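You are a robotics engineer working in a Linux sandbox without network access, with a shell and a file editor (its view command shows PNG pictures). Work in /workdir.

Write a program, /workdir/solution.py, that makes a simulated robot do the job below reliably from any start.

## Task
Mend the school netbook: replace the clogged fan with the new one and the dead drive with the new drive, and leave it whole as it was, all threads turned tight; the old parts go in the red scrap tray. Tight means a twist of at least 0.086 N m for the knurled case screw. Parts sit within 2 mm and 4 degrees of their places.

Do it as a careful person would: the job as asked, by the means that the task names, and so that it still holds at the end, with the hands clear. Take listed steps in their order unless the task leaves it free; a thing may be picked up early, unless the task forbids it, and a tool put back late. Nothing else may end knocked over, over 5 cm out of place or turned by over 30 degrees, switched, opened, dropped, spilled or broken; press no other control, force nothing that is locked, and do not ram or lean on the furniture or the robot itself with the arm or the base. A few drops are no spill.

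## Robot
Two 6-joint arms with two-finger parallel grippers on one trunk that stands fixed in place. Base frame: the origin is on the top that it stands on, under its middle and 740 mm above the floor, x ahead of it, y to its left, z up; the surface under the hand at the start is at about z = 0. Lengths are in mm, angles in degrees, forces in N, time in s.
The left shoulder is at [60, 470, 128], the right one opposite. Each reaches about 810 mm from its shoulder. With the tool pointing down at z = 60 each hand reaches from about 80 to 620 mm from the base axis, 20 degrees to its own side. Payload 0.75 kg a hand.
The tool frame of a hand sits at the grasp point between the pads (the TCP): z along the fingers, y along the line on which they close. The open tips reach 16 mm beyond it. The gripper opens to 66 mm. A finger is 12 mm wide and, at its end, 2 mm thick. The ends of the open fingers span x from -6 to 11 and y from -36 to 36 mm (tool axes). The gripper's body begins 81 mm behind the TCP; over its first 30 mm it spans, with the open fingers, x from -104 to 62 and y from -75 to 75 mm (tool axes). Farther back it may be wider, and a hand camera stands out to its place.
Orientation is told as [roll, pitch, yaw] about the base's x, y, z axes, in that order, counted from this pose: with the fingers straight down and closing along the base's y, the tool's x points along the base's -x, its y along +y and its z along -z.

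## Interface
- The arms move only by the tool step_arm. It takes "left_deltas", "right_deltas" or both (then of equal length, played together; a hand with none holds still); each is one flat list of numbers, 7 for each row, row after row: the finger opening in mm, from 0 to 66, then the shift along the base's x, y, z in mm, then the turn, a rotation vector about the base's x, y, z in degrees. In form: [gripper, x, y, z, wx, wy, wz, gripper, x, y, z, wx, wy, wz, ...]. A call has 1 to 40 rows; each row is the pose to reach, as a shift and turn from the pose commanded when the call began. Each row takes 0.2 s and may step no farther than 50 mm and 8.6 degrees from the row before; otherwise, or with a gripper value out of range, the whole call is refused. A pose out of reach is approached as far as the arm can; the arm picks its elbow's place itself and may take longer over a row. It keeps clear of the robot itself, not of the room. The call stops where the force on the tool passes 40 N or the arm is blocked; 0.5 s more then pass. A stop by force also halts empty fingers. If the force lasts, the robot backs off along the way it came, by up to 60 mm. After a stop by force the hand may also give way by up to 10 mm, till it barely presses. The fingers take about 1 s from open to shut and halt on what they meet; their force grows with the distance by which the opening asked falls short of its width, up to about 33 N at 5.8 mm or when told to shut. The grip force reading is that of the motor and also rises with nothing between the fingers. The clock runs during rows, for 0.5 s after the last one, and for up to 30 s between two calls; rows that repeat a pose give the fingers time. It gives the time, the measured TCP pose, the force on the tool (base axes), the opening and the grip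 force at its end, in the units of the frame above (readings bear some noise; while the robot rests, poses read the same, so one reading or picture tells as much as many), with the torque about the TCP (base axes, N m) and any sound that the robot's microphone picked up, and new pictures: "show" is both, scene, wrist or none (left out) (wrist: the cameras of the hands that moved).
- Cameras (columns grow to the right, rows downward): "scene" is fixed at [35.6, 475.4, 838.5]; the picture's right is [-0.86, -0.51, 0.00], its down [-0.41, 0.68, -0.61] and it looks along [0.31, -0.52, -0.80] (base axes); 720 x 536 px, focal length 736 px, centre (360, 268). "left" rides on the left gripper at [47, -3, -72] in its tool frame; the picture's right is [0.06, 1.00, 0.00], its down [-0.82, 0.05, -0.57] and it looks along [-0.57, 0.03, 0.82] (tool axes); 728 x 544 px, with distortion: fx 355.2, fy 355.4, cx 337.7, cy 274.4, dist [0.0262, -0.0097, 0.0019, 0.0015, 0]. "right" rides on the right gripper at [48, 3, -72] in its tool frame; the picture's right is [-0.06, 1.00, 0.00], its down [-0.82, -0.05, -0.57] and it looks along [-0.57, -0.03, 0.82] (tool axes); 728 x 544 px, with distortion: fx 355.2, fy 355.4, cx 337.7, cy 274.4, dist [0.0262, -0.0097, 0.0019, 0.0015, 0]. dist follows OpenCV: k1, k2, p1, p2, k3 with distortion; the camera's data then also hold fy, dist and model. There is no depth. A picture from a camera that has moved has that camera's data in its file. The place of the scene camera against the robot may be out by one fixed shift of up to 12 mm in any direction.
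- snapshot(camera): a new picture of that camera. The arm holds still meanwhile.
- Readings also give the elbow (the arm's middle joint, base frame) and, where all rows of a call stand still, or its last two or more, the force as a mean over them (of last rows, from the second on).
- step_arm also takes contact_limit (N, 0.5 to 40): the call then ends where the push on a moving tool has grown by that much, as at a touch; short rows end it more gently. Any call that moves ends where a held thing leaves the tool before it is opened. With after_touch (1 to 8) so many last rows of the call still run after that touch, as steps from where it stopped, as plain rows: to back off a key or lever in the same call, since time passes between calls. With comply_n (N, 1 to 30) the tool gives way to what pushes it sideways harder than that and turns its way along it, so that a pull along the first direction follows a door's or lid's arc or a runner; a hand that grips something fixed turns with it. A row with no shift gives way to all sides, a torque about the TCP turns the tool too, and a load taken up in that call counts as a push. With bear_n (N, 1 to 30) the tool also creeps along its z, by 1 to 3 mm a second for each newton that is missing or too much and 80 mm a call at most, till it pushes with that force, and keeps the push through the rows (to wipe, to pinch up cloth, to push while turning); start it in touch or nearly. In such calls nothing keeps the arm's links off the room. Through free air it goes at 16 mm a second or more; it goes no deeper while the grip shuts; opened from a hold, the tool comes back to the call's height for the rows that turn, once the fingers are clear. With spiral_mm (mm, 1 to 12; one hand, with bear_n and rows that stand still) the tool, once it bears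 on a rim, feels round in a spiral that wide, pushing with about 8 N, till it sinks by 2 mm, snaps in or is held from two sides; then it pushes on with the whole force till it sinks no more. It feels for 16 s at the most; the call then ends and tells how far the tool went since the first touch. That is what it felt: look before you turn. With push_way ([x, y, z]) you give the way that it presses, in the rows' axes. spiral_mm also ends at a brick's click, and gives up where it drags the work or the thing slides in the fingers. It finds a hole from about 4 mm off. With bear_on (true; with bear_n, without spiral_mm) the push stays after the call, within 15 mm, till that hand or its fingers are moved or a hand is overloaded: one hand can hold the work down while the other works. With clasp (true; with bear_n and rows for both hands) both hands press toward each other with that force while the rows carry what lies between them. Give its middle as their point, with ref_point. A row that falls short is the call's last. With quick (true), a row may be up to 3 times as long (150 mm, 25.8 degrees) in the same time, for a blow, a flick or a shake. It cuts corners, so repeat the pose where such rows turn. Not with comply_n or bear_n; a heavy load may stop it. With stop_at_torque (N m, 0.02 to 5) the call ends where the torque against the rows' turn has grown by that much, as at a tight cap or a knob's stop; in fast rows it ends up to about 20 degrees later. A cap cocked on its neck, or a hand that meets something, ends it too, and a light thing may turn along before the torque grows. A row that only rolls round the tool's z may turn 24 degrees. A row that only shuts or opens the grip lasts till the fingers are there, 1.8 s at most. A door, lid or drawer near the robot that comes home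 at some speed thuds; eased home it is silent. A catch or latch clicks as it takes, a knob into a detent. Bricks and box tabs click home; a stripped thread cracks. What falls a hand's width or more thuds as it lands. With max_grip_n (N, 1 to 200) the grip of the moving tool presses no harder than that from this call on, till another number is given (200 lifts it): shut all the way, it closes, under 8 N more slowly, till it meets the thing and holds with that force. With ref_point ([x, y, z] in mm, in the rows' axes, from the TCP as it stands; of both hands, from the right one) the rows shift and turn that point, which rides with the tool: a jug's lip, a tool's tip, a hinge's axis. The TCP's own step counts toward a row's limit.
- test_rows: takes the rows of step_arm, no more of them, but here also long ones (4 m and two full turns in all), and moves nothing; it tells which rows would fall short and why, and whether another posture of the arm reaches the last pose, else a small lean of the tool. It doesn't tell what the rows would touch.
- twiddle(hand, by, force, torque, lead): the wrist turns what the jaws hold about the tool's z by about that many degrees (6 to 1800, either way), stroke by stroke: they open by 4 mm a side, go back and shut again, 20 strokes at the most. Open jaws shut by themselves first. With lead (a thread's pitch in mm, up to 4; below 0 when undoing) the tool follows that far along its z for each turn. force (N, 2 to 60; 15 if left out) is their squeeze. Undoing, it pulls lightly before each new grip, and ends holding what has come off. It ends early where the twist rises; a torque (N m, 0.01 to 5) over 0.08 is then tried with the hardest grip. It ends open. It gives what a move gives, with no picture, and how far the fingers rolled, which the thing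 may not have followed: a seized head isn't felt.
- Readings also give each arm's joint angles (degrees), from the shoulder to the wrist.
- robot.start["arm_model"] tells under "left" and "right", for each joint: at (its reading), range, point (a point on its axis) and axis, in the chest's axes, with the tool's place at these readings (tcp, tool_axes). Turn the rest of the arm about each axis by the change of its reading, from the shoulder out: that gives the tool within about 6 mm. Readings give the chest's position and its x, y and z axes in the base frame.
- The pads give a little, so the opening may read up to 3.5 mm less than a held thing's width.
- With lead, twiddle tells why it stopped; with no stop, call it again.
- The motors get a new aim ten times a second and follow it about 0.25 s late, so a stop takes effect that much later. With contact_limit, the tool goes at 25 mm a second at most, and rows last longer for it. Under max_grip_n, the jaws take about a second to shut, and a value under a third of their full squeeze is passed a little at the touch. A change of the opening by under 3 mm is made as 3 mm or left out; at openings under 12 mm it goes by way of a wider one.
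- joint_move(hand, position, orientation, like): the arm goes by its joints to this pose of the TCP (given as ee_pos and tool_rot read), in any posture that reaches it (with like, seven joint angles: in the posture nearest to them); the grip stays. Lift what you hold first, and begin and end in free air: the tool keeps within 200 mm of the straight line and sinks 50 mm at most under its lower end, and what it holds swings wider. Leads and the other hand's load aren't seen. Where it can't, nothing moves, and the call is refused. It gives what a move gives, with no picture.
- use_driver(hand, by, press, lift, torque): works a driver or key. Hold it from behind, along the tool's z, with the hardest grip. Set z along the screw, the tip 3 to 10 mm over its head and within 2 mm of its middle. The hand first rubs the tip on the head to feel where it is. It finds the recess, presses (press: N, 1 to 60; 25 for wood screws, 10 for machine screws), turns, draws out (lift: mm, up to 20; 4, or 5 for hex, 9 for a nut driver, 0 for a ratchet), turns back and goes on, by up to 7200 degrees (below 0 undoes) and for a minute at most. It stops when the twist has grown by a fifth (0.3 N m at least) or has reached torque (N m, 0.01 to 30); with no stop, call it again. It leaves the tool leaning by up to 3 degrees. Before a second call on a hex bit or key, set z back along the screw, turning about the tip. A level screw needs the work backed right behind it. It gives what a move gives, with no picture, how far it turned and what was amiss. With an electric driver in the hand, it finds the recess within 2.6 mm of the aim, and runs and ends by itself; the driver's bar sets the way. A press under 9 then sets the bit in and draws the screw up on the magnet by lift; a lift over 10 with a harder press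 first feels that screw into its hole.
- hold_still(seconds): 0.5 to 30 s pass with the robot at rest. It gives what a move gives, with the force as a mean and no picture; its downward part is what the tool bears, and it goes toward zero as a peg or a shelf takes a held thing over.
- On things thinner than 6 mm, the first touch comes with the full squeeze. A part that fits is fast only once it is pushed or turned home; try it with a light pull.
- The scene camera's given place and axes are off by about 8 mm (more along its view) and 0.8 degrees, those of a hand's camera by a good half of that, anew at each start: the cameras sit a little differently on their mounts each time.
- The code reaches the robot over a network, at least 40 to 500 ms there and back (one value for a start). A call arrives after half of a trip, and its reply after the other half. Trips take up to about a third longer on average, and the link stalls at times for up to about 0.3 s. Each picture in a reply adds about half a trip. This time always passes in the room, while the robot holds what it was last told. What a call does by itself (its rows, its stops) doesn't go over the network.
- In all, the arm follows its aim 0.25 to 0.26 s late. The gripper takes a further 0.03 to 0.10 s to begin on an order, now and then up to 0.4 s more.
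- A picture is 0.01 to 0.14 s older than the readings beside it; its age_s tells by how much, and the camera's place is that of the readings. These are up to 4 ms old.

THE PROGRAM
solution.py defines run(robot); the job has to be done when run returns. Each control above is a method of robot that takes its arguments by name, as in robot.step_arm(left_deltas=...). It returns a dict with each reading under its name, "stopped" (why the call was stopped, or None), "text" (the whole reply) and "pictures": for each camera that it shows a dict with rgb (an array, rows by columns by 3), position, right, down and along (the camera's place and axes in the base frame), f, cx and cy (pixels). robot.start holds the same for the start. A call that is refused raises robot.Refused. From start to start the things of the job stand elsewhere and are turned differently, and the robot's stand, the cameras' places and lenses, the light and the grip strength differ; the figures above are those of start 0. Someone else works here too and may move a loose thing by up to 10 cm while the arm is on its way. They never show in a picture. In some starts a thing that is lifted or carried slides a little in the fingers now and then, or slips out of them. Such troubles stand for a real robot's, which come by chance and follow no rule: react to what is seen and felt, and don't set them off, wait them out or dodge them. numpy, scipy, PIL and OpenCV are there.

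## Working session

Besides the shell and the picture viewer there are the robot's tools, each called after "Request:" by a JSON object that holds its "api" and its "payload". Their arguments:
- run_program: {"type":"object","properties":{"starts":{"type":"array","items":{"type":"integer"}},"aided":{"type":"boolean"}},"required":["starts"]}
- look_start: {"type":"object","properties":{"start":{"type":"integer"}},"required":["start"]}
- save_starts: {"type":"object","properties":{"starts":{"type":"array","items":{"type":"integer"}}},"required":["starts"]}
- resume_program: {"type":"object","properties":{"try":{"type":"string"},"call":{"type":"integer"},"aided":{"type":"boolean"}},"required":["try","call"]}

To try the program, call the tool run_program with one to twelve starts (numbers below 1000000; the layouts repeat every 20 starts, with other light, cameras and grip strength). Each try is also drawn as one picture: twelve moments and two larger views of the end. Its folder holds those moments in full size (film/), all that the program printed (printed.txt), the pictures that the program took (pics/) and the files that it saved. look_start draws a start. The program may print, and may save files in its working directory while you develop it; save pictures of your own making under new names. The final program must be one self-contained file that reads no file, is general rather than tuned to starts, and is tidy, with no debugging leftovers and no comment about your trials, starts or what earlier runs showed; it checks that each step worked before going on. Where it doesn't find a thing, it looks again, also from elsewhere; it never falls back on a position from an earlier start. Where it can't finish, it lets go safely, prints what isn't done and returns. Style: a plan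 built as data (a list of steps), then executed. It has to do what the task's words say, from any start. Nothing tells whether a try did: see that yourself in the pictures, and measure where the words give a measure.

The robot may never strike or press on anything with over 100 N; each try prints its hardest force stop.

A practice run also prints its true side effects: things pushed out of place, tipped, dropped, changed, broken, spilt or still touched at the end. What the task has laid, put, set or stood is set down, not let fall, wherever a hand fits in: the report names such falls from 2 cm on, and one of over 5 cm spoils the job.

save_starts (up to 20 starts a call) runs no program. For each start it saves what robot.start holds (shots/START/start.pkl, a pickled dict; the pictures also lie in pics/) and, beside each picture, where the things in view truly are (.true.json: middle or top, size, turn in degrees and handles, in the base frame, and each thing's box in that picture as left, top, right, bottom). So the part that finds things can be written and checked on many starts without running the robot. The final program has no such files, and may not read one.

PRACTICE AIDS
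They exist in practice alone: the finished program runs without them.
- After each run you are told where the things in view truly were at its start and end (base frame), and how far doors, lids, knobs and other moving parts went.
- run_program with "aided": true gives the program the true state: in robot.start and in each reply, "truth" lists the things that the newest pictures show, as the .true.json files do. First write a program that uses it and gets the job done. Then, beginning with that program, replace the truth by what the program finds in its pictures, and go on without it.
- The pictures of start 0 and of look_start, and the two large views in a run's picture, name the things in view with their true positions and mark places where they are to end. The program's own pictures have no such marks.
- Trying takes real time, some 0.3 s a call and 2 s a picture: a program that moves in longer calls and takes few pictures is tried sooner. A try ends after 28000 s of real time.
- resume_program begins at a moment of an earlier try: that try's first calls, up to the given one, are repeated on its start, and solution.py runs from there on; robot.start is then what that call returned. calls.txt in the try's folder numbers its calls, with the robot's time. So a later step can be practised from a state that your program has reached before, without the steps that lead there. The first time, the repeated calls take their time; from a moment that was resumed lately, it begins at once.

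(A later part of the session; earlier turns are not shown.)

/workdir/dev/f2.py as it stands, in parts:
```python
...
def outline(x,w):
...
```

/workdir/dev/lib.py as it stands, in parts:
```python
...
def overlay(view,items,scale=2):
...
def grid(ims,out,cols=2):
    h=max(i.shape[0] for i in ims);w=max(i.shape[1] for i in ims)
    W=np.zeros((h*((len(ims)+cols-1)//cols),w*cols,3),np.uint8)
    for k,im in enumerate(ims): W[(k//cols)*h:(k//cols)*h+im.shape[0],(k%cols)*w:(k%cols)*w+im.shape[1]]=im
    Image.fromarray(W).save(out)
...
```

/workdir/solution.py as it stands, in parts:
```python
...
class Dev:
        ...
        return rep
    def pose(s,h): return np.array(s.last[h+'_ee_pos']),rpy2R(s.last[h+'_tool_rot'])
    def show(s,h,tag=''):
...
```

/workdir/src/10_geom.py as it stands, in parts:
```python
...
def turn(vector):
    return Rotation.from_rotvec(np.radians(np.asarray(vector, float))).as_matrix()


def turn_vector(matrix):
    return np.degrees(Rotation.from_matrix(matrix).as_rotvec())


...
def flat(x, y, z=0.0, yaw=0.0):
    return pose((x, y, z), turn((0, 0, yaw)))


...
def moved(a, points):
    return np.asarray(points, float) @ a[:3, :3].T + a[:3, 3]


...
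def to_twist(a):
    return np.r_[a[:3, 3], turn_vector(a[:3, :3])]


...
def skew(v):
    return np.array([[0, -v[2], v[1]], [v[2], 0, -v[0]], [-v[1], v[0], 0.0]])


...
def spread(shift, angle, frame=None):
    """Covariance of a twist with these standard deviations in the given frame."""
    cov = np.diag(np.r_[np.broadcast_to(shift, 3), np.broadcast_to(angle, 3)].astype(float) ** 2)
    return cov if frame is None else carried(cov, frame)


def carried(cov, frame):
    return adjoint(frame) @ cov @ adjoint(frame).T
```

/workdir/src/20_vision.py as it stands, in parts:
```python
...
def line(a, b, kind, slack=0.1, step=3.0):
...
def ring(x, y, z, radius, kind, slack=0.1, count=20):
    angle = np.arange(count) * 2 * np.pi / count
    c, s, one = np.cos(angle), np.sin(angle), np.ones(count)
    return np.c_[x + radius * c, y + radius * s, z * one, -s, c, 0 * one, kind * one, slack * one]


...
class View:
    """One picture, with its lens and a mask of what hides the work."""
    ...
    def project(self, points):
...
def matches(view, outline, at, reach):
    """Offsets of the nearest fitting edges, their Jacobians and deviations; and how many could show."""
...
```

```bash
cd /workdir
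cat > src/30_model.py <<'EOF'


# ---------------------------------------------------------------- the gripper as its camera sees it

TIP = 14.2


def finger_edges(width, side):
    """Near edge, tip and far edge of one finger's silhouette, as functions of the tool's z."""
    def near(z):
        return np.array([9.83 + 0.205 * (10 - z), side * (width / 2 + 3.79 + 0.43 * (10 - z)), z])

    def far(z):
        return np.array([-2.23 - 0.365 * (10 - z), side * (width / 2 + 0.31 + 0.1 * (10 - z)), z])

    def tip(x):
        return np.array([x, side * (width / 2 - 0.07), TIP])
    return near, tip, far


def finger_outline(width):
    rows = []
    for side in (-1, 1):
        near, tip, far = finger_edges(width, side)
        for a, b, step in ((near(-18), near(9), 1.5), (tip(7.5), tip(0.5), 0.5), (far(9), far(-40), 2.0)):
            rows.append(line(a, b, DARK, 0.02, step) if side > 0 else line(b, a, DARK, 0.02, step))
    return np.vstack(rows)


def finger_mask(view, tool, width):
    mask = np.zeros_like(view.hidden)
    for side in (-1, 1):
        near, tip, far = finger_edges(width, side)
        out = np.array([0, side * 90.0, 0])
        corners = np.array([near(-32) + out, near(-32), near(TIP), tip(9), tip(-0.7), far(-75), far(-75) + out])
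        rim = np.vstack([np.linspace(a, b, 12) for a, b in zip(corners, np.roll(corners, -1, 0))])
        polygon = np.rint(view.project(moved(tool, rim))).astype(np.int32)
        cv2.fillPoly(mask, [polygon], 1)
        cv2.polylines(mask, [polygon], True, 1, 5)
    return mask


def behind(eye, points, frame, bounds):
    """Which points a box, given by its bounds in a frame, hides from the eye."""
    eye, points = moved(inv(frame), eye), moved(inv(frame), points)
    way = points - eye
    way = np.where(np.abs(way) < 1e-6, 1e-6, way)
    hits = (np.reshape(bounds, (3, 2)).T[:, None] - eye) / way
    enter, leave = hits.min(0).max(1), hits.max(0).min(1)
    return (enter < leave) & (leave > 0) & (enter < 1 - 2.5 / np.linalg.norm(way, axis=1))
EOF
cat > dev/ba.py <<'EOF'
from lib import *
def reading(r,h): return pose(r[h+'_ee_pos'],Rotation.from_euler('xyz',r[h+'_tool_rot'],degrees=True).as_matrix()@DOWN)
NOM=pickle.load(open('/workdir/dev/fing.pkl','rb'))[0]
def adjust(shots,model,P,prior,iters=4,verbose=True):
    """shots: dicts with view, at, occ(fn), state; model(P,shot)->outline. Joint refinement of P and poses."""
    names=list(prior); P0=dict(P)
    for it in range(iters):
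        H=np.diag([1/prior[n]**2 for n in names]); g=np.array([(P0[n]-P[n])/prior[n]**2 for n in names]); allr=[]
        for s in shots:
            o=model(P,s); keep=~s['occ'](inv(s['at'])[:3,3],o[:,:3]); o=o[keep]
            F=Fit(s['view'],o,s['at'],spread(3,1,inv(s['at'])),coarse=False); s['at']=F.at; s['fit']=F; s['o']=o
            idx,off,J,dev,_=matches(s['view'],o,F.at,4 if it<2 else 3)
            if len(idx)<30: continue
            D=[]
            for n in names:
                Q=dict(P);Q[n]+=1e-3; o2=model(Q,s)[keep]
                D.append(((o2[idx,:3]-o[idx,:3])/1e-3*J[:,:3]).sum(1))
            D=np.array(D).T; w=1/(1+(off/dev/(4 if it<2 else 2))**2)**2/dev**2/5
            A=J.T@(w[:,None]*J)+1e-4*np.eye(6); B=J.T@(w[:,None]*D); Ai=np.linalg.inv(A)
            H+=D.T@(w[:,None]*D)-B.T@Ai@B; g+=D.T@(w*off)-B.T@Ai@(J.T@(w*off)); allr.append(off)
        d=np.linalg.solve(H,g)
        for n,x in zip(names,d): P[n]+=x
        if verbose: print(it,'med',np.median(np.abs(np.concatenate(allr))).round(3),'step',np.abs(d).max().round(2))
    sd=np.sqrt(np.diag(np.linalg.inv(H)))
    print(' '.join(f'{n}={P[n]:.2f}({x:.2f})' for n,x in zip(names,sd)))
    return P
def seg(a,b,kind,slack,n): 
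    return line(a,b,kind,slack,np.linalg.norm(np.subtract(b,a))/(n+.5))
def rect(x0,x1,y0,y1,z,kind,slack,nx,ny,corner=1,sides='nrfl'):
    ends = {"n": ((x0, y1 - corner), (x0, y0 + corner),ny), "r": ((x0 + corner, y0), (x1 - corner, y0),nx),
            "f": ((x1, y0 + corner), (x1, y1 - corner),ny), "l": ((x1 - corner, y1), (x0 + corner, y1),nx)}
    return np.vstack([seg((*ends[s][0], z), (*ends[s][1], z), kind, slack, ends[s][2]) for s in sides])
EOF
cat > dev/m3.py <<'EOF'
from ba import *
P=dict(bx0=-155,bx1=145,by=380,bz=12,sx0=-146,sx1=136,sy=371,gx0=-87.7,gx1=40.5,gy=117.9,gz=51,vy=23.5,vp=4,vx0=-65.5,vx1=-40.5,lx0=44,lx1=84,ly=85,lz=62,hx=-90,hy0=190,hy1=245,hz=22,hr=9,hr2=4,sr=8,sz=61,sx=-68,ssy=103,
 fx=65,fy=-204,fr=16,fr2=7,fz=30,fx0=25,fy0=-226,fy1=-182,dx0=27,dy0=-338,dy1=-266,dz=28,bx_0=76,bx_1=89,by_0=-332,by_1=-272,tx=55,ty=80,tz=34,ftx=76,fty=112,ftr=6,ftz=53,kx0=7,kx1=14.5,cx=-110,cy=45,cz=22)
def model(P,s=None):
    p=type('p',(),P)
    return np.vstack([rect(p.bx0,p.bx1,-p.by,p.by,p.bz,BLUE,.5,30,76),rect(p.sx0,p.sx1,-p.sy,p.sy,p.bz,STRIPE,.1,30,76,10),
     rect(p.gx0,p.gx1,-p.gy,p.gy,p.gz,GROOVE,.2,30,56,3,'nrl'),seg((p.gx1,-115,p.gz),(p.gx1,-98,p.gz),GROOVE,.2,5),seg((p.gx1,98,p.gz),(p.gx1,115,p.gz),GROOVE,.2,5),
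     *[seg((p.vx0+3,p.vy+p.vp*k,p.gz),(p.vx1-3,p.vy+p.vp*k,p.gz),GROOVE,.1,3) for k in range(13)],
     rect(p.lx0,p.lx1,-p.ly,p.ly,p.lz,DARK,.1,12,44),
     *[ring(p.hx,y,p.hz,r,k,.1,16) for y in(p.hy0,p.hy1) for r,k in((p.hr,LIGHT),(p.hr2,DARK))],
     ring(p.sx,p.ssy,p.sz,p.sr,LIGHT,.2),ring(p.sx,-p.ssy,p.sz,p.sr,LIGHT,.2),
     ring(p.fx,p.fy,p.fz,p.fr,DARK,.1),ring(p.fx,p.fy,p.fz,p.fr2,LIGHT,.3),rect(p.fx-p.fx0,p.fx+p.fx0,p.fy0,p.fy1,p.fz,LIGHT,.1,10,10,4),
     rect(65-p.dx0,65+p.dx0,p.dy0,p.dy1,p.dz,LIGHT,.3,10,14,3),rect(p.bx_0,p.bx_1,p.by_0,p.by_1,p.dz,BLUE,.1,4,14),
     rect(45-p.tx,45+p.tx,260-p.ty,260+p.ty,p.tz,RED,1,10,14,10),
     seg((p.cx,p.cy-3,p.cz),(p.cx,3-p.cy,p.cz),LIGHT,.2,16),
     rect(-100,100,-133,133,45,LIGHT,4,12,16,15)])
I=np.eye(4)
def occ(eye,pts):
    m=np.zeros(len(pts),bool)
    for b in([-97,97,-130,130,12,50],[35,89,-94,94,32,61.5],[-31,-15,-55,55,50,61],[-77,-59,94,112,51,60],[-77,-59,-112,-94,51,60],[40,90,-226,-174,20,29.5],[38,92,-338,-266,20,27.5]): m|=behind(eye,pts,I,b)
    return m|(behind(eye,pts,I,[-10,100,180,340,12,34])&(pts[:,2]<30))
if __name__=='__main__':
    shots=[];mounts={}
    for st in (1,3,8):
        L=pickle.load(open(f'runs/003_start{st}/log.pkl','rb')); N=[t for t in L[0][2]['truth'] if t['name']=='school netbook'][0]['centre']; W=flat(*N[:2])
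        for i,(nm,kw,r) in enumerate(L):
            if nm!='snapshot': last=r; continue
            h=kw['camera']; v=View(r['pictures'][h]); w=last[h+'_width']
            if (st,h) not in mounts:
                F=Fit(v,finger_outline(w),inv(NOM[h]),spread(4,.5,NOM[h])); mounts[st,h]=inv(F.at); print(st,h,F.share,to_twist(inv(NOM[h])@inv(F.at)),np.sqrt(np.diag(F.cov)))
            v.hidden=finger_mask(v,inv(mounts[st,h]),w)
            g=inv(reading(last,h)@mounts[st,h])@W; o=model(P); o=o[~occ(inv(g)[:3,3],o[:,:3])]
            F=Fit(v,o,g,spread(8,3,inv(g)))
            shots.append(dict(st=st,h=h,i=i,view=v,at=F.at,occ=occ,read={k:x for k,x in last.items() if k not in('truth','pictures')},W=W,share=F.share))
    print(np.array([s['share'] for s in shots]))
    good=[s for s in shots if s['share']>.55]
    prior={n:1.5 for n in P}; prior.update(bz=.01,bx0=.4,bx1=.4,by=.4,sx=.02,ssy=.02,sz=.3,fx=.02,vp=.05,fz=.2,dz=.2,lz=.3)
    adjust(good,model,P,prior,5)
    pickle.dump((P,mounts,[{k:x for k,x in s.items() if k in('st','h','i','at','read','W')}|{'cov':s['fit'].cov,'share':s['fit'].share} for s in good]),open('dev/m3.pkl','wb'))
    print(np.array([s['fit'].share for s in good]))
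    grid([overlay(s['view'],[(s['o'],s['at'],s['fit'].agreeing)],1)//(1+s['view'].hidden[...,None]) for s in (good[3],good[20],good[47],good[100])],'v/a.png')
EOF
time python3 dev/m3.py
```

```text
1 right 0.9915254237288136 [ 0.51  0.8  -5.02 -0.13 -0.2  -0.12] [0.04 0.03 0.08 0.09 0.13 0.08]
1 left 0.9830508474576272 [-3.36 -3.27  0.62  0.49 -0.58  0.22] [0.04 0.03 0.07 0.09 0.12 0.08]
3 right 0.9830508474576272 [ 1.48  2.15 -1.58  0.04 -0.23  0.18] [0.04 0.03 0.07 0.08 0.11 0.07]
3 left 0.9576271186440678 [-1.95  2.17  3.73  0.38  0.74 -0.04] [0.03 0.03 0.07 0.08 0.11 0.07]
8 right 0.9745762711864406 [ 3.61 -0.22  5.65  0.45 -0.38 -0.25] [0.03 0.03 0.06 0.07 0.1  0.06]
8 left 0.9830508474576272 [ 0.15 -1.01 -1.78  0.15  0.72 -0.24] [0.04 0.03 0.07 0.09 0.12 0.08]
[0.81 0.81 0.77 0.76 0.85 0.81 0.7  0.72 0.79 0.74 0.7  0.63 0.68 0.76 0.65 0.61 0.62 0.82 0.81 0.6  0.6  0.84 0.71 0.79 0.78 0.72 0.7  0.82 0.78 0.77 0.84 0.83 0.8
 0.87 0.81 0.8  0.81 0.88 0.9  0.8  0.76 0.78 0.75 0.78 0.74 0.72 0.83 0.71 0.72 0.71 0.74 0.78 0.71 0.78 0.67 0.75 0.71 0.74 0.72 0.8  0.69 0.88 0.83 0.87 0.82 0.84
 0.8  0.82 0.81 0.81 0.82 0.82 0.81 0.81 0.75 0.86 0.71 0.72 0.92 0.79 0.75 0.79 0.77 0.77 0.71 0.74 0.64 0.77 0.83 0.63 0.76 0.79 0.77 0.87 0.84 0.69 0.79 0.86 0.88
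 0.89 0.89 0.92 0.91 0.88 0.83 0.69 0.68 0.49 0.59 0.87 0.8  0.73 0.76 0.82 0.71 0.69 0.76 0.81 0.72 0.65 0.83 0.82 0.78 0.68 0.76 0.72 0.77 0.66 0.76 0.78 0.69 0.59
 0.63 0.62 0.62 0.61 0.61 0.61 0.63 0.63 0.84 0.87 0.85 0.8  0.83 0.82 0.69 0.71 0.84 0.72 0.72 0.7  0.7  0.69 0.72 0.67 0.71 0.71 0.67 0.88 0.65 0.78 0.72 0.76 0.75
 0.7  0.68 0.82 0.85 0.82 0.9  0.85 0.86 0.83 0.86 0.72 0.76 0.69 0.81 0.83 0.79 0.77 0.75 0.78 0.74 0.73 0.73 0.73 0.74 0.78 0.78 0.7  0.7  0.72 0.79 0.69 0.62 0.66
 0.65 0.76 0.7  0.7  0.79 0.8  0.77 0.77 0.74 0.78 0.8  0.79]
0 med 0.378 step 2.26
1 med 0.136 step 0.31
2 med 0.116 step 0.58
3 med 0.113 step 1.17
4 med 0.111 step 0.47
bx0=-154.41(0.05) bx1=144.02(0.07) by=379.12(0.11) bz=12.00(0.01) sx0=-146.98(0.04) sx1=136.86(0.06) sy=372.07(0.10) gx0=-88.06(0.03) gx1=41.25(0.04) gy=118.06(0.02) gz=50.02(0.05) vy=24.03(0.02) vp=4.00(0.00) vx0=-65.50(1.50) vx1=-40.50(1.50) lx0=42.91(0.03) lx1=82.15(0.04) ly=84.67(0.02) lz=62.57(0.05) hx=-89.93(0.03) hy0=190.19(0.04) hy1=245.22(0.06) hz=22.21(0.05) hr=8.73(0.01) hr2=3.72(0.01) sr=7.44(0.01) sz=60.13(0.06) sx=-68.00(0.02) ssy=103.01(0.02) fx=65.02(0.02) fy=-204.94(0.05) fr=15.19(0.02) fr2=7.43(0.03) fz=30.04(0.05) fx0=25.53(0.02) fy0=-226.33(0.05) fy1=-181.60(0.04) dx0=27.17(0.03) dy0=-337.71(0.10) dy1=-265.91(0.07) dz=27.97(0.06) bx_0=75.76(0.04) bx_1=88.35(0.04) by_0=-332.29(0.11) by_1=-272.51(0.08) tx=55.50(0.08) ty=80.68(0.10) tz=33.04(0.11) ftx=76.00(1.50) fty=112.00(1.50) ftr=6.00(1.50) ftz=53.00(1.50) kx0=7.00(1.50) kx1=14.50(1.50) cx=-109.05(0.04) cy=45.00(1.50) cz=21.70(0.13)
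[0.98 0.98 0.98 0.96 1.   0.91 0.97 0.92 0.93 0.94 0.93 0.98 0.99 0.98 0.99 0.92 0.98 0.98 0.98 0.97 0.93 0.99 0.92 0.98 0.99 0.97 0.95 0.99 0.98 0.99 1.   0.98 1.
 0.99 1.   0.98 0.99 0.98 0.99 0.99 1.   0.97 0.94 0.99 0.98 0.94 0.93 0.99 0.96 1.   0.93 0.97 0.95 0.92 0.86 0.94 0.98 1.   0.94 0.98 0.96 0.98 1.   0.99 1.   1.
 1.   0.99 1.   1.   0.98 0.98 0.98 0.97 0.58 0.91 0.97 0.95 0.97 0.97 0.97 0.97 0.91 0.98 0.99 0.99 0.91 0.87 0.99 0.97 0.94 0.98 0.99 1.   0.99 0.81 0.97 1.   1.
 1.   1.   0.99 0.99 1.   0.99 0.92 0.9  0.63 0.92 0.96 0.97 0.96 0.95 0.91 0.9  0.91 0.95 0.96 0.84 0.88 0.96 0.94 0.98 0.97 0.93 0.92 0.89 0.97 0.93 0.95 0.95 0.95
 0.95 0.96 0.95 0.96 0.96 0.96 0.95 0.98 0.98 0.98 0.97 0.97 0.97 0.99 0.94 0.97 0.98 0.95 0.97 0.97 1.   0.97 0.85 0.96 0.96 0.91 1.   0.97 0.97 0.97 1.   0.95 0.96
 0.97 1.   0.99 0.99 0.99 0.99 0.98 0.99 0.98 0.95 0.95 0.94 0.95 0.88 0.92 0.95 0.93 0.92 0.95 0.91 0.94 0.94 0.94 0.94 0.96 0.95 0.9  0.94 0.92 0.99 0.8  0.9  0.9
 0.92 0.87 0.94 0.99 0.98 0.98 0.99 0.98 0.99 0.98 0.98]
real	1m42.318s
user	3m17.804s
sys	0m2.610s
```

View /workdir/v/a.png

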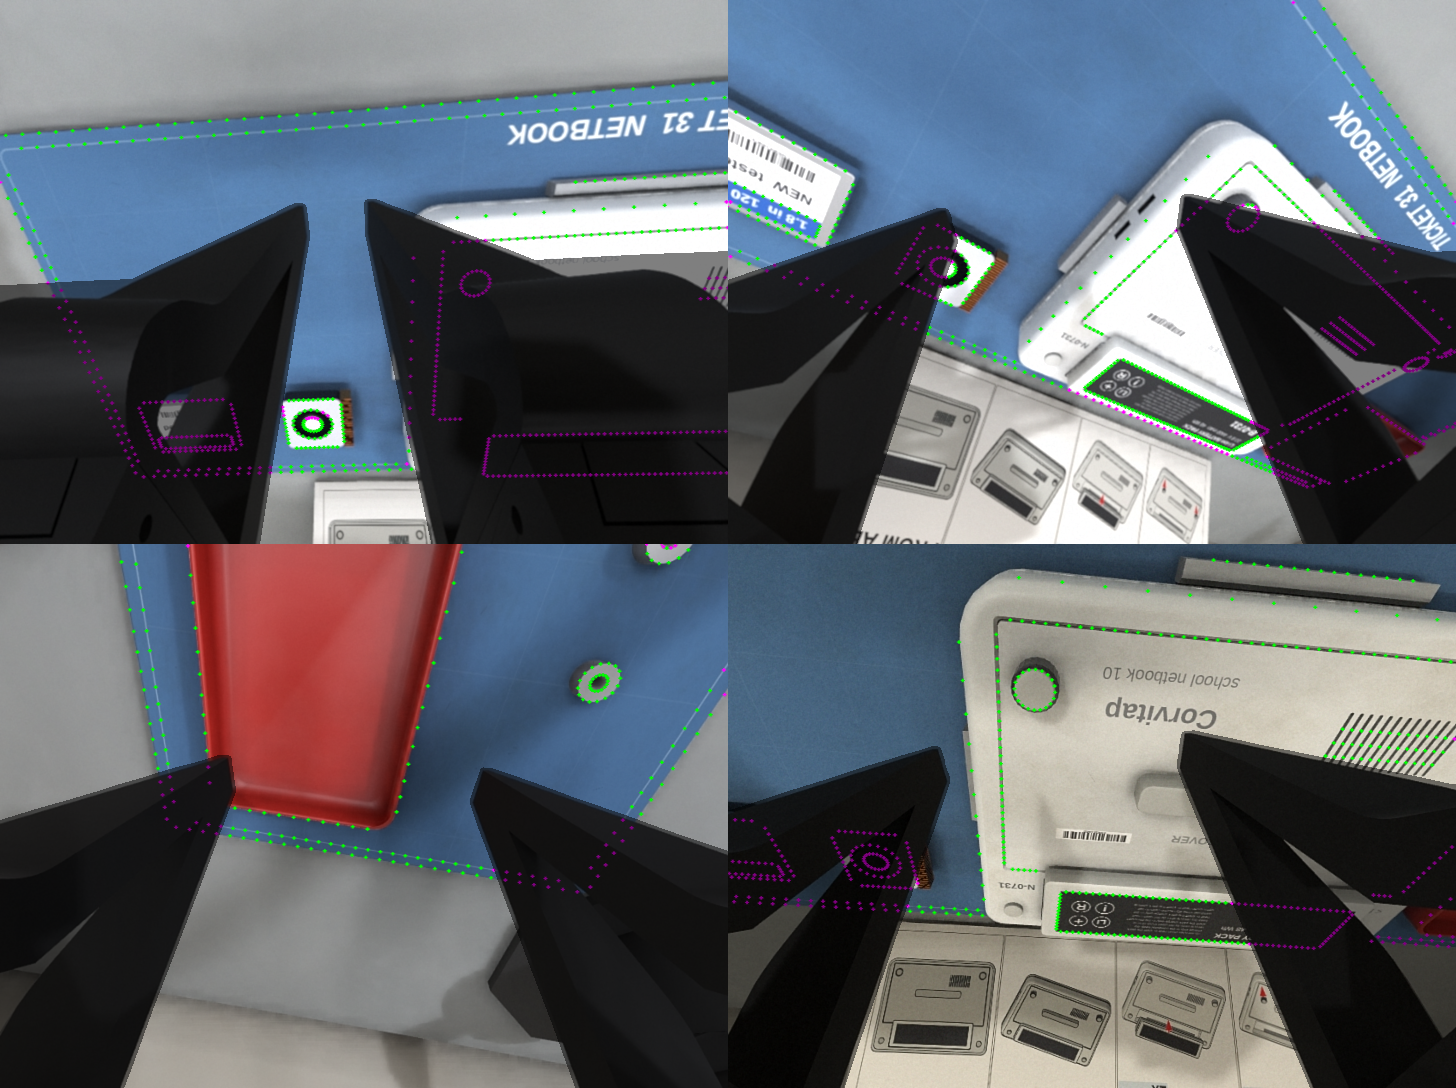

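```bash
cd /workdir; cat > dev/kin.py <<'EOF'
from ba import *
J6=[0,1,3,4,5,6]
def chain(model,q):
    """axes and points of the six joints at readings q; tool pose"""
    T=np.eye(4); ax=[];pt=[]
    for j in J6:
        a=np.array(model['axis'][j]);a/=np.linalg.norm(a);p=np.array(model['point'][j])+[0,0,128]
        ax.append(T[:3,:3]@a);pt.append(moved(T,p))
        R=turn(a*(q[j]-model['at'][j])); T=T@pose(p-R@p,R)
    return np.array(ax),np.array(pt),T@pose(np.array(model['tcp'])+[0,0,128],Rotation.from_matrix(np.array(model['tool_axes']).T).as_matrix())
def jac(ax,pt,p): return np.vstack([np.cross(ax,p-pt).T*np.pi/180,ax.T])
def diff(A,B): return np.r_[A[:3,3]-B[:3,3],turn_vector(A[:3,:3]@B[:3,:3].T)]
def ik(model,q,T):
    q=np.array(q,float)
    for _ in range(8):
        ax,pt,F=chain(model,q); q[J6]+=np.linalg.solve(jac(ax,pt,F[:3,3]),diff(T,F))
    return q
EOF
cat > dev/k1.py <<'EOF'
from kin import *
P,mounts,S=pickle.load(open('dev/m3.pkl','rb'))
for st,h in((8,'right'),(3,'left')):
    m=pickle.load(open(f'shots/{st}/start.pkl','rb'))['arm_model'][h]
    print(st,h)
    for s in S:
        if (s['st'],s['h'])!=(st,h) or s['share']<.8: continue
        q=np.array(s['read'][h+'_joint angles']); Tr=reading(s['read'],h); Tt=s['W']@inv(s['at'])@inv(mounts[st,h])
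        qr=ik(m,q,Tr); qt=ik(m,q,Tt)
        print(q[J6].round(0),'d',(qt-qr)[J6],'e',diff(Tt,Tr).round(1),'fk',np.abs(diff(chain(m,q)[2],Tr)[:3]).max().round(1))
EOF
python3 dev/k1.py
```

```text
8 right
[ 61.  -1. 108.  13.  81.  58.] d [ 0.8   1.14 -0.83 -3.77  1.1  -2.17] e [ 7.  -4.4 -4.4 -2.4 -2.4  4.2] fk 0.1
[ 61.  -1. 108.  13.  81.  59.] d [ 0.73  1.16 -0.86 -3.76  1.2  -2.29] e [ 7.2 -4.7 -4.3 -2.5 -2.3  4.3] fk 0.2
[ 61.  -1. 108.  13.  81.  59.] d [ 0.73  1.05 -0.73 -3.74  1.06 -2.3 ] e [ 7.1 -4.8 -4.3 -2.3 -2.4  4.2] fk 0.3
[ 61.  -1. 108.  13.  81.  59.] d [ 0.65  1.04 -0.74 -3.65  1.13 -2.44] e [ 7.2 -5.  -4.1 -2.3 -2.3  4.3] fk 0.3
[ 61.  -1. 108.  13.  81.  59.] d [ 0.58  0.85 -0.61 -3.61  1.09 -2.54] e [ 7.1 -5.6 -3.7 -2.2 -2.3  4.3] fk 0.3
[56. 21. 76.  0. 83. 56.] d [ 0.92  1.39 -1.57 -3.79  1.59 -2.13] e [ 5.7 -1.8 -2.6 -3.3 -2.3  3.4] fk 0.3
[56. 22. 75.  1. 83. 11.] d [ 0.92  1.32 -1.46 -3.67  1.55 -2.2 ] e [ 5.  -2.  -2.9 -3.2 -2.2  3.5] fk 0.3
[ 56.  22.  75.   1.  84. -34.] d [ 0.9   1.39 -1.59 -3.54  1.69 -2.16] e [ 4.8 -1.8 -2.7 -3.2 -2.1  3.5] fk 0.3
[56. 22. 74. -1. 85. 56.] d [ 0.81  1.33 -1.5  -3.68  1.56 -2.23] e [ 6.  -2.3 -2.2 -3.2 -2.2  3.4] fk 0.5
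[ 57.  22.  75.  -1.  83. 102.] d [ 0.85  1.42 -1.62 -3.78  1.77 -2.16] e [ 5.9 -2.4 -2.4 -3.4 -2.2  3.4] fk 0.3
[ 57.  22.  75.  -1.  84. 147.] d [ 0.94  1.38 -1.55 -3.86  1.66 -2.16] e [ 5.6 -2.1 -2.4 -3.4 -2.3  3.5] fk 0.3
[ 56.  27.  66.   1.  91. 175.] d [ 0.9   1.52 -1.87 -3.7   2.07 -2.09] e [ 4.7 -2.6 -2.6 -3.4 -2.   3.1] fk 0.6
[ 56.  27.  66.   2.  90. 175.] d [ 0.94  1.54 -1.92 -3.75  2.12 -2.03] e [ 4.6 -2.5 -2.7 -3.5 -2.   3.2] fk 0.4
[ 36.   3. 113.   6.  64.  34.] d [ 1.19  1.26 -1.   -3.8   0.98 -1.73] e [ 3.7 -3.1 -3.5 -3.4 -1.1  4.6] fk 0.5
[47. 35. 55. 15. 85. 86.] d [ 1.11  1.6  -1.96 -4.06  1.74 -1.71] e [ 2.4 -2.1 -7.8 -3.5 -2.5  3.1] fk 0.2
[ 47.  16.  92.  25.  63. -55.] d [ 1.11  1.35 -1.4  -3.62  1.48 -1.92] e [-0.4 -1.3 -7.9 -2.8 -2.2  4.6] fk 0.4
[  49.   19.   80.   10.   91. -175.] d [ 1.1   1.25 -1.28 -3.8   1.68 -1.88] e [ 3.4 -3.8 -4.  -3.3 -1.7  3.7] fk 0.4
[  49.   19.   80.    9.   90. -175.] d [ 1.16  1.18 -1.18 -3.91  1.65 -1.86] e [ 3.2 -4.1 -4.  -3.3 -1.8  3.8] fk 0.4
[ 41.  10. 101.   3.  71. -50.] d [ 1.06  1.36 -1.29 -3.57  1.42 -2.  ] e [ 4.  -2.7 -3.1 -3.3 -1.   4.4] fk 0.5
[ 38.  -2. 119.  -5.  61.  41.] d [ 1.07  1.26 -0.95 -3.86  0.98 -1.84] e [ 5.5 -3.  -1.5 -3.7 -1.1  4.6] fk 0.2
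[ 30.   8. 101.   9.  73. -13.] d [ 1.37  1.33 -1.25 -3.78  1.21 -1.65] e [ 2.5 -2.3 -4.2 -3.5 -0.8  4.4] fk 0.3
[ 58.  12.  91.  -2.  79. 148.] d [ 0.83  1.2  -1.11 -3.76  1.52 -2.15] e [ 6.3 -3.2 -1.9 -3.4 -2.1  3.7] fk 0.3
[ 44.   2. 108.   3.  70.   3.] d [ 1.08  1.25 -1.02 -3.76  1.08 -1.9 ] e [ 4.9 -3.2 -3.  -3.4 -1.5  4.3] fk 0.2
[ 40.   7. 106.   2.  73.  80.] d [ 1.12  1.07 -0.92 -3.87  1.11 -1.82] e [ 4.5 -4.2 -2.1 -3.3 -1.2  4.5] fk 0.0
[ 52.  15.  91.   1.  71. -39.] d [ 0.93  1.39 -1.39 -3.53  1.51 -2.12] e [ 4.5 -1.6 -3.4 -3.4 -1.9  4. ] fk 0.1
[ 38.  -4. 112.  -3.  75.  79.] d [ 1.11  1.08 -0.74 -3.96  0.84 -1.87] e [ 5.9 -4.7 -1.1 -3.7 -1.2  4.2] fk 0.3
[ 31.  -4. 112.   8.  75. -12.] d [ 1.35  1.31 -1.01 -3.73  1.   -1.64] e [ 3.4 -3.8 -3.5 -3.5 -0.8  4.3] fk 0.3
[60. 18. 88. -2. 76. 63.] d [ 0.87  1.19 -1.21 -3.84  1.35 -2.11] e [ 6.4 -2.1 -1.9 -3.1 -2.4  3.9] fk 0.4
[60. 18. 88. -2. 76. 61.] d [ 0.79  1.2  -1.23 -3.78  1.4  -2.21] e [ 6.6 -2.3 -2.1 -3.1 -2.4  3.9] fk 0.4
[60. 17. 88. -1. 77. 60.] d [ 0.8   1.25 -1.32 -3.67  1.53 -2.3 ] e [ 6.3 -2.3 -2.1 -3.1 -2.2  4. ] fk 0.4
[61. 18. 88. -2. 74. 60.] d [ 0.84  1.15 -1.09 -3.8   1.26 -2.18] e [ 6.1 -2.2 -2.5 -3.  -2.5  3.9] fk 0.1
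[61. 19. 86.  0. 76. 61.] d [ 0.79  1.28 -1.35 -3.65  1.44 -2.24] e [ 6.2 -1.8 -2.7 -2.9 -2.4  3.9] fk 0.2
[60. 18. 87. -1. 76. 60.] d [ 0.78  1.14 -1.12 -3.74  1.27 -2.21] e [ 6.4 -2.4 -2.4 -2.9 -2.4  3.9] fk 0.1
[60. 18. 89. -4. 75. 62.] d [ 0.8   1.18 -1.14 -3.84  1.3  -2.2 ] e [ 6.7 -2.2 -1.9 -3.1 -2.4  4. ] fk 0.3
[61. 18. 89. -2. 74. 64.] d [ 0.81  1.1  -1.06 -3.74  1.27 -2.17] e [ 6.2 -2.2 -2.1 -3.  -2.4  4. ] fk 0.7
3 left
[ 62.  -2. 109.  12.  81.  59.] d [-0.95  0.93 -1.16 -1.5   2.9  -2.18] e [ 7.   7.9  0.8  2.3  0.2 -2.2] fk 0.1
[ 62.  -2. 109.  13.  81.  59.] d [-0.89  0.94 -1.17 -1.58  2.88 -2.1 ] e [ 6.9  7.8  0.7  2.4  0.2 -2.2] fk 0.3
[ 62.  -2. 109.  13.  81.  59.] d [ 2.99 -0.71 -1.67 -3.78  2.29  2.32] e [-4.6  0.8 10.2  2.  -3.3 -2.2] fk 0.4
[59. 29. 64. -0. 88. 59.] d [-0.49  1.27 -2.15 -1.36  3.16 -1.8 ] e [ 6.3  7.   0.4  2.7  0.1 -1.3] fk 0.4
[ 59.  29.  63.  -1.  88. 104.] d [-0.5   1.27 -2.13 -1.42  3.3  -1.86] e [ 6.3  7.6  0.5  2.8  0.1 -1.3] fk 0.4
[ 59.  29.  63.  -1.  89. 149.] d [-0.49  1.4  -2.34 -1.47  3.6  -1.82] e [ 6.2  7.8  0.5  3.   0.2 -1.3] fk 0.4
[59. 30. 62.  2. 90. 59.] d [-0.48  1.27 -2.17 -1.37  3.21 -1.75] e [ 6.1  7.1  0.5  2.6  0.1 -1.3] fk 0.4
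[59. 30. 63.  1. 88. 14.] d [-0.49  1.28 -2.12 -1.25  3.15 -1.78] e [ 5.8  6.9  0.1  2.6  0.2 -1.4] fk 0.1
[ 58.  29.  63.   1.  88. -32.] d [-0.55  1.29 -2.11 -0.97  3.21 -1.96] e [ 5.3  6.8 -0.   2.5  0.5 -1.5] fk 0.4
[54. 18. 84.  9. 74. 52.] d [-0.55  1.12 -1.62 -1.25  2.88 -1.9 ] e [ 5.1  6.8 -1.3  2.4  0.3 -2. ] fk 0.4
[54. 22. 82. -0. 74. 14.] d [-0.52  1.18 -1.84 -1.16  2.99 -1.91] e [ 5.4  6.5 -0.2  2.6  0.4 -1.6] fk 0.4
[58. 14. 92.  7. 68. 56.] d [-0.63  0.95 -1.33 -1.19  2.72 -2.01] e [ 5.4  6.9 -1.3  2.4  0.1 -2. ] fk 0.2
[ 51.  26.  76.   5.  71. -40.] d [-0.43  1.44 -2.08 -0.88  3.15 -1.84] e [ 3.7  5.5 -2.4  2.4  0.7 -1.8] fk 0.6
[54. 22. 80.  2. 70. 13.] d [-0.51  1.23 -1.83 -1.02  2.9  -1.88] e [ 5.   6.  -1.7  2.5  0.3 -1.6] fk 0.6
[ 32.   5. 107.  11.  70.  28.] d [-0.45  1.53 -1.24 -1.46  1.95 -1.98] e [ 3.3  6.3 -4.1  1.9  1.  -2.4] fk 0.2
[55. 14. 88.  1. 80. 55.] d [-0.64  1.1  -1.52 -1.34  2.77 -2.02] e [ 6.1  7.4 -0.   2.6  0.4 -1.6] fk 0.2
[54. 31. 62. 10. 88. 13.] d [-0.43  1.42 -2.39 -1.2   3.37 -1.59] e [ 4.9  6.6 -0.4  2.3  0.3 -1.7] fk 0.3
[ 60.  19.  85.   5.  63. 149.] d [-0.55  1.13 -1.73 -1.2   3.26 -1.85] e [ 5.4  6.7 -2.2  2.9 -0.  -1.8] fk 0.4
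[ 59.  15.  90.  12.  56. 144.] d [-0.54  1.17 -1.76 -1.19  3.48 -1.84] e [ 4.1  6.2 -3.3  2.9  0.  -2.2] fk 0.2
[ 53.  40.  52.  16.  76. 140.] d [-0.27  2.09 -3.73 -1.43  4.52 -1.05] e [ 3.5  6.2 -3.3  2.9  0.2 -2. ] fk 0.2
[55. 30. 65. 17. 70. 10.] d [-0.39  1.39 -2.23 -1.04  3.31 -1.54] e [ 3.6  5.3 -3.5  2.3  0.  -2. ] fk 0.5
[48. 26. 70.  9. 83.  6.] d [-0.38  1.49 -2.24 -1.18  3.2  -1.66] e [ 4.1  6.2 -1.5  2.3  0.7 -1.8] fk 0.2
[55. 21. 83. -6. 78. 56.] d [-0.54  1.06 -1.59 -1.36  2.67 -1.86] e [ 6.1  7.   0.6  2.7  0.3 -1.3] fk 0.1
[ 45.   8.  99.   0.  72. -46.] d [-0.55  1.35 -1.63 -0.97  2.77 -1.98] e [ 3.9  6.  -1.1  2.4  1.1 -1.7] fk 0.2
[  40.    7.   96.    8.   85. -175.] d [-0.18  1.45 -1.84 -1.69  3.29 -1.42] e [ 2.6  6.7  0.4  2.7  1.2 -2. ] fk 0.5
[  41.    8.   97.    8.   83. -175.] d [-0.21  1.47 -1.8  -1.61  3.28 -1.52] e [ 2.6  6.7  0.   2.7  1.3 -2. ] fk 0.3
[  41.    8.   96.    8.   84. -175.] d [-0.22  1.47 -1.86 -1.66  3.32 -1.45] e [ 2.9  6.8  0.3  2.8  1.2 -2. ] fk 0.2
[  41.    8.   96.    9.   83. -175.] d [-0.23  1.5  -1.91 -1.64  3.38 -1.44] e [ 2.8  6.7  0.2  2.7  1.2 -2. ] fk 0.4
[  40.    9.   96.    8.   84. -175.] d [-0.22  1.46 -1.85 -1.66  3.29 -1.52] e [ 2.8  6.8  0.2  2.7  1.2 -2.1] fk 0.5
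[  40.    7.   96.    8.   84. -174.] d [-0.22  1.45 -1.83 -1.62  3.31 -1.49] e [ 2.6  6.8  0.3  2.7  1.3 -2. ] fk 0.3
[  40.    8.   96.    8.   84. -174.] d [-0.25  1.47 -1.86 -1.59  3.34 -1.48] e [ 2.7  6.8  0.4  2.7  1.3 -2. ] fk 0.3
[  39.    7.   97.    9.   84. -175.] d [-0.19  1.44 -1.78 -1.6   3.23 -1.48] e [ 2.4  6.6  0.2  2.6  1.3 -2.1] fk 0.3
[  40.    8.   96.    8.   84. -175.] d [-0.22  1.4  -1.75 -1.65  3.22 -1.45] e [ 2.5  7.   0.1  2.7  1.2 -2. ] fk 0.4
```

```bash
cd /workdir; cat > dev/k2.py <<'EOF'
from kin import *
from scipy.optimize import minimize
P,mounts,S=pickle.load(open('dev/m3.pkl','rb'))
def feats(m,q,T):
    ax,pt,F=chain(m,q); p=T[:3,3]; J=jac(ax,pt,p); G={}
    def tw(R,o): return np.block([[R,-skew(p-o)@R*np.pi/180],[np.zeros((3,3)),R]])
    B=tw(np.eye(3),pt[0]); G['base_t']=B[:,:3];G['base_r']=B[:,3:]
    Tt=tw(T[:3,:3],p); G['tool_t']=Tt[:,:3];G['tool_r']=Tt[:,3:]
    G['off_a']=J[:,:3];G['off_w']=J[:,3:]
    links=[]
    for j in range(5):
        a=ax[j];b=np.cross(a,ax[j+1]) if j not in(1,) else pt[2]-pt[1]; b=b-a*(a@b); b/=np.linalg.norm(b); links.append(tw(np.c_[a,b,np.cross(a,b)],pt[j+1]))
    G['link_t']=np.hstack([l[:,:3] for l in links]);G['link_r']=np.hstack([l[:,3:] for l in links])
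    mass=[(pt[2],1.5,2),(pt[4],1.2,4),(p*.4+pt[4]*.6,1,6)]
    tau=np.array([sum(k*np.cross(ax[j],c-pt[j])[2] for c,k,n in mass if j<n) for j in range(6)])/1000
    G['sag']=J*tau
    qq=np.radians(q[J6]); G['sin']=np.hstack([J*np.sin(qq),J*np.cos(qq)]); G['sin2']=np.hstack([J*np.sin(2*qq),J*np.cos(2*qq)])
    G['gain']=J*(qq-np.radians(np.array(m['at'])[J6]))
    return G
sets=[]
for st in(1,3,8):
  for h in('left','right'):
    m=pickle.load(open(f'shots/{st}/start.pkl','rb'))['arm_model'][h]; rows=[]
    for s in S:
        if (s['st'],s['h'])!=(st,h) or s['share']<.85 or s['read'][h+'_width']<30: continue
        q=np.array(s['read'][h+'_joint angles']); Tr=reading(s['read'],h); Tt=s['W']@inv(s['at'])@inv(mounts[st,h])
        C=carried(s['cov'],pose(-Tt[:3,3])@s['W'])
        rows.append((feats(m,q,Tr),diff(Tt,Tr),C,Tr))
    sets.append(rows)
names=list(sets[0][0][0])
def KK(rows):
    return [ (lambda A:A@A.T)(np.vstack([r[0][n] for r in rows])) for n in names]
from scipy.linalg import block_diag
pre=[(KK(r),np.concatenate([x[1] for x in r]),block_diag(*[x[2] for x in r])) for r in sets]
def K(th,k):
    Ks,y,C=pre[k]; e=np.exp(2*th); return sum(a*b for a,b in zip(e,Ks))+C*e[-1]+np.diag(np.tile(np.r_[[e[-3]]*3,[e[-2]]*3],len(y)//6))
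def nll(th):
    t=0
    for k in range(6):
        Lc=np.linalg.cholesky(K(th,k)); z=np.linalg.solve(Lc,pre[k][1]); t+=.5*z@z+np.log(np.diag(Lc)).sum()
    return t
th=minimize(nll,np.log([2,.5,2,2,.5,1,.5,.2,1,.2,.1,.2,.2,.05,1]),method='L-BFGS-B',bounds=[(-5,3)]*15,options=dict(maxiter=60)).x
print(dict(zip(names+['nt','nr','cs'],np.exp(th).round(2))))
for k in range(6):
    Kf=K(th,k);y=pre[k][1];E=[]
    for i in range(1,len(y)//6):
        E.append(y[6*i:6*i+6]-Kf[6*i:6*i+6,:6*i]@np.linalg.solve(Kf[:6*i,:6*i],y[:6*i]))
    E=np.array(E); print(np.linalg.norm(E[:,:3],axis=1).round(1), E[8:].std(0))
    w=np.linalg.solve(Kf,y)
    for n in('base_t','base_r','tool_t','tool_r','off_a','off_w','sag'):
        print(n,np.exp(2*th[names.index(n)])*np.vstack([r[0][n] for r in sets[k]]).T@w,end=' ')
    print()
EOF
time OMP_NUM_THREADS=1 python3 dev/k2.py
```

```text
{'base_t': np.float64(4.58), 'base_r': np.float64(0.43), 'tool_t': np.float64(0.63), 'tool_r': np.float64(0.14), 'off_a': np.float64(0.28), 'off_w': np.float64(2.66), 'link_t': np.float64(0.34), 'link_r': np.float64(0.06), 'sag': np.float64(0.06), 'sin': np.float64(0.02), 'sin2': np.float64(0.01), 'gain': np.float64(0.01), 'nt': np.float64(0.17), 'nr': np.float64(0.05), 'cs': np.float64(0.68)}
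[0.2 0.1 0.8 0.2 0.6 0.2 0.3 0.1 0.7 0.5 0.1 0.3 0.5 0.4 0.4 0.4 0.3 0.3 0.6 0.5 0.7 0.3 0.3 0.3 0.5 0.1 0.1 0.3 0.1 0.3 0.2 0.3] [0.2  0.19 0.26 0.06 0.07 0.07]
base_t [-5.85  0.43  0.51] base_r [ 0.04 -0.23 -0.08] tool_t [-0.56 -0.05  1.2 ] tool_r [ 0.15 -0.11 -0.01] off_a [0.03 0.13 0.22] off_w [-0.22 -2.15  3.13] sag [ 0.   -0.03 -0.    0.    0.   -0.  ] 
[0.1 0.3 1.1 0.5 0.1 0.1 0.4 0.1 0.4 0.2 0.  0.5 0.4 0.1 0.5 0.3 0.3 0.1 0.1 1.  0.9 0.1 0.2 0.5 0.1 0.2 0.1 0.2 0.5 0.2 0.2 0.2] [0.16 0.27 0.21 0.07 0.08 0.08]
base_t [-8.09  3.82 -1.18] base_r [-0.1  -0.27  0.8 ] tool_t [-0.45  0.04  0.61] tool_r [-0.14 -0.21  0.  ] off_a [0.32 0.02 0.12] off_w [-3.9  -2.78  1.98] sag [ 0.   -0.06 -0.01 -0.   -0.    0.  ] 
[0.1 1.9 0.6 0.4 0.2 0.3 0.3 0.3 0.2 0.3 0.3 3.5 0.3 0.2 0.4 0.2 0.3 0.4 0.3 0.2 0.4 0.9 0.7 0.4 0.4 0.1 0.4 0.4 0.5 0.2] [0.29 0.32 0.69 0.07 0.08 0.05]
base_t [ 7.92 -1.56  0.44] base_r [ 0.13  0.54 -0.24] tool_t [-0.49 -0.12  0.76] tool_r [ 0.13 -0.23  0.  ] off_a [ 0.1  -0.38 -0.09] off_w [-1.54  2.66 -0.88] sag [ 0.  0.  0. -0.  0.  0.] 
[0.3 0.2 0.6 0.4 0.1 0.2 0.1 0.6 0.5 0.3 0.6 0.4 0.4 0.5 0.4 0.3 0.5 0.2 1.  0.5 1.3 0.3 0.8 1.  0.4 0.4 0.5 0.4 0.2 0.4 0.4] [0.32 0.24 0.39 0.1  0.13 0.09]
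base_t [-10.46   2.52  -0.09] base_r [-0.38  0.17  0.72] tool_t [-0.52  0.02  0.57] tool_r [-0.11 -0.08 -0.02] off_a [ 0.29 -0.22 -0.02] off_w [-3.61 -2.93 -4.51] sag [ 0.   -0.06  0.    0.01  0.   -0.  ] 
[0.1 0.3 0.2 0.7 0.5 0.1 0.7 0.9 0.3 0.2 0.3 0.7 0.2 0.1 0.6 0.3 0.6 1.  0.6 0.4 0.3 0.8 0.2 0.3 0.2 0.3 0.1 0.2 0.2 0.2 0.6] [0.31 0.22 0.23 0.08 0.05 0.05]
base_t [-5.57 -4.13 -0.59] base_r [ 0.21  0.06 -0.53] tool_t [-0.52 -0.21  1.04] tool_r [ 0.05 -0.13  0.01] off_a [ 0.21  0.06 -0.38] off_w [-3.41 -1.01 -1.34] sag [ 0.    0.02  0.01 -0.01  0.01  0.  ] 
[0.3 0.3 2.7 0.4 0.5 0.5 0.3 0.7 0.4 0.2 0.9 1.6 0.4 0.7 0.8 0.5 0.3 0.6 0.2 0.1 0.4 0.3 0.4 0.2 0.2 0.3 0.3 0.3 0.4 0.3 0.3 0.3] [0.33 0.27 0.31 0.06 0.09 0.05]
base_t [ 4.54  2.67 -0.1 ] base_r [-0.34  0.25  0.81] tool_t [-0.55  0.05  0.87] tool_r [-0.08 -0.15 -0.  ] off_a [ 0.33 -0.25 -0.05] off_w [-3.64  1.39 -1.87] sag [ 0.   -0.05  0.   -0.    0.    0.  ] 
real	0m5.319s
user	0m5.225s
sys	0m0.072s
```

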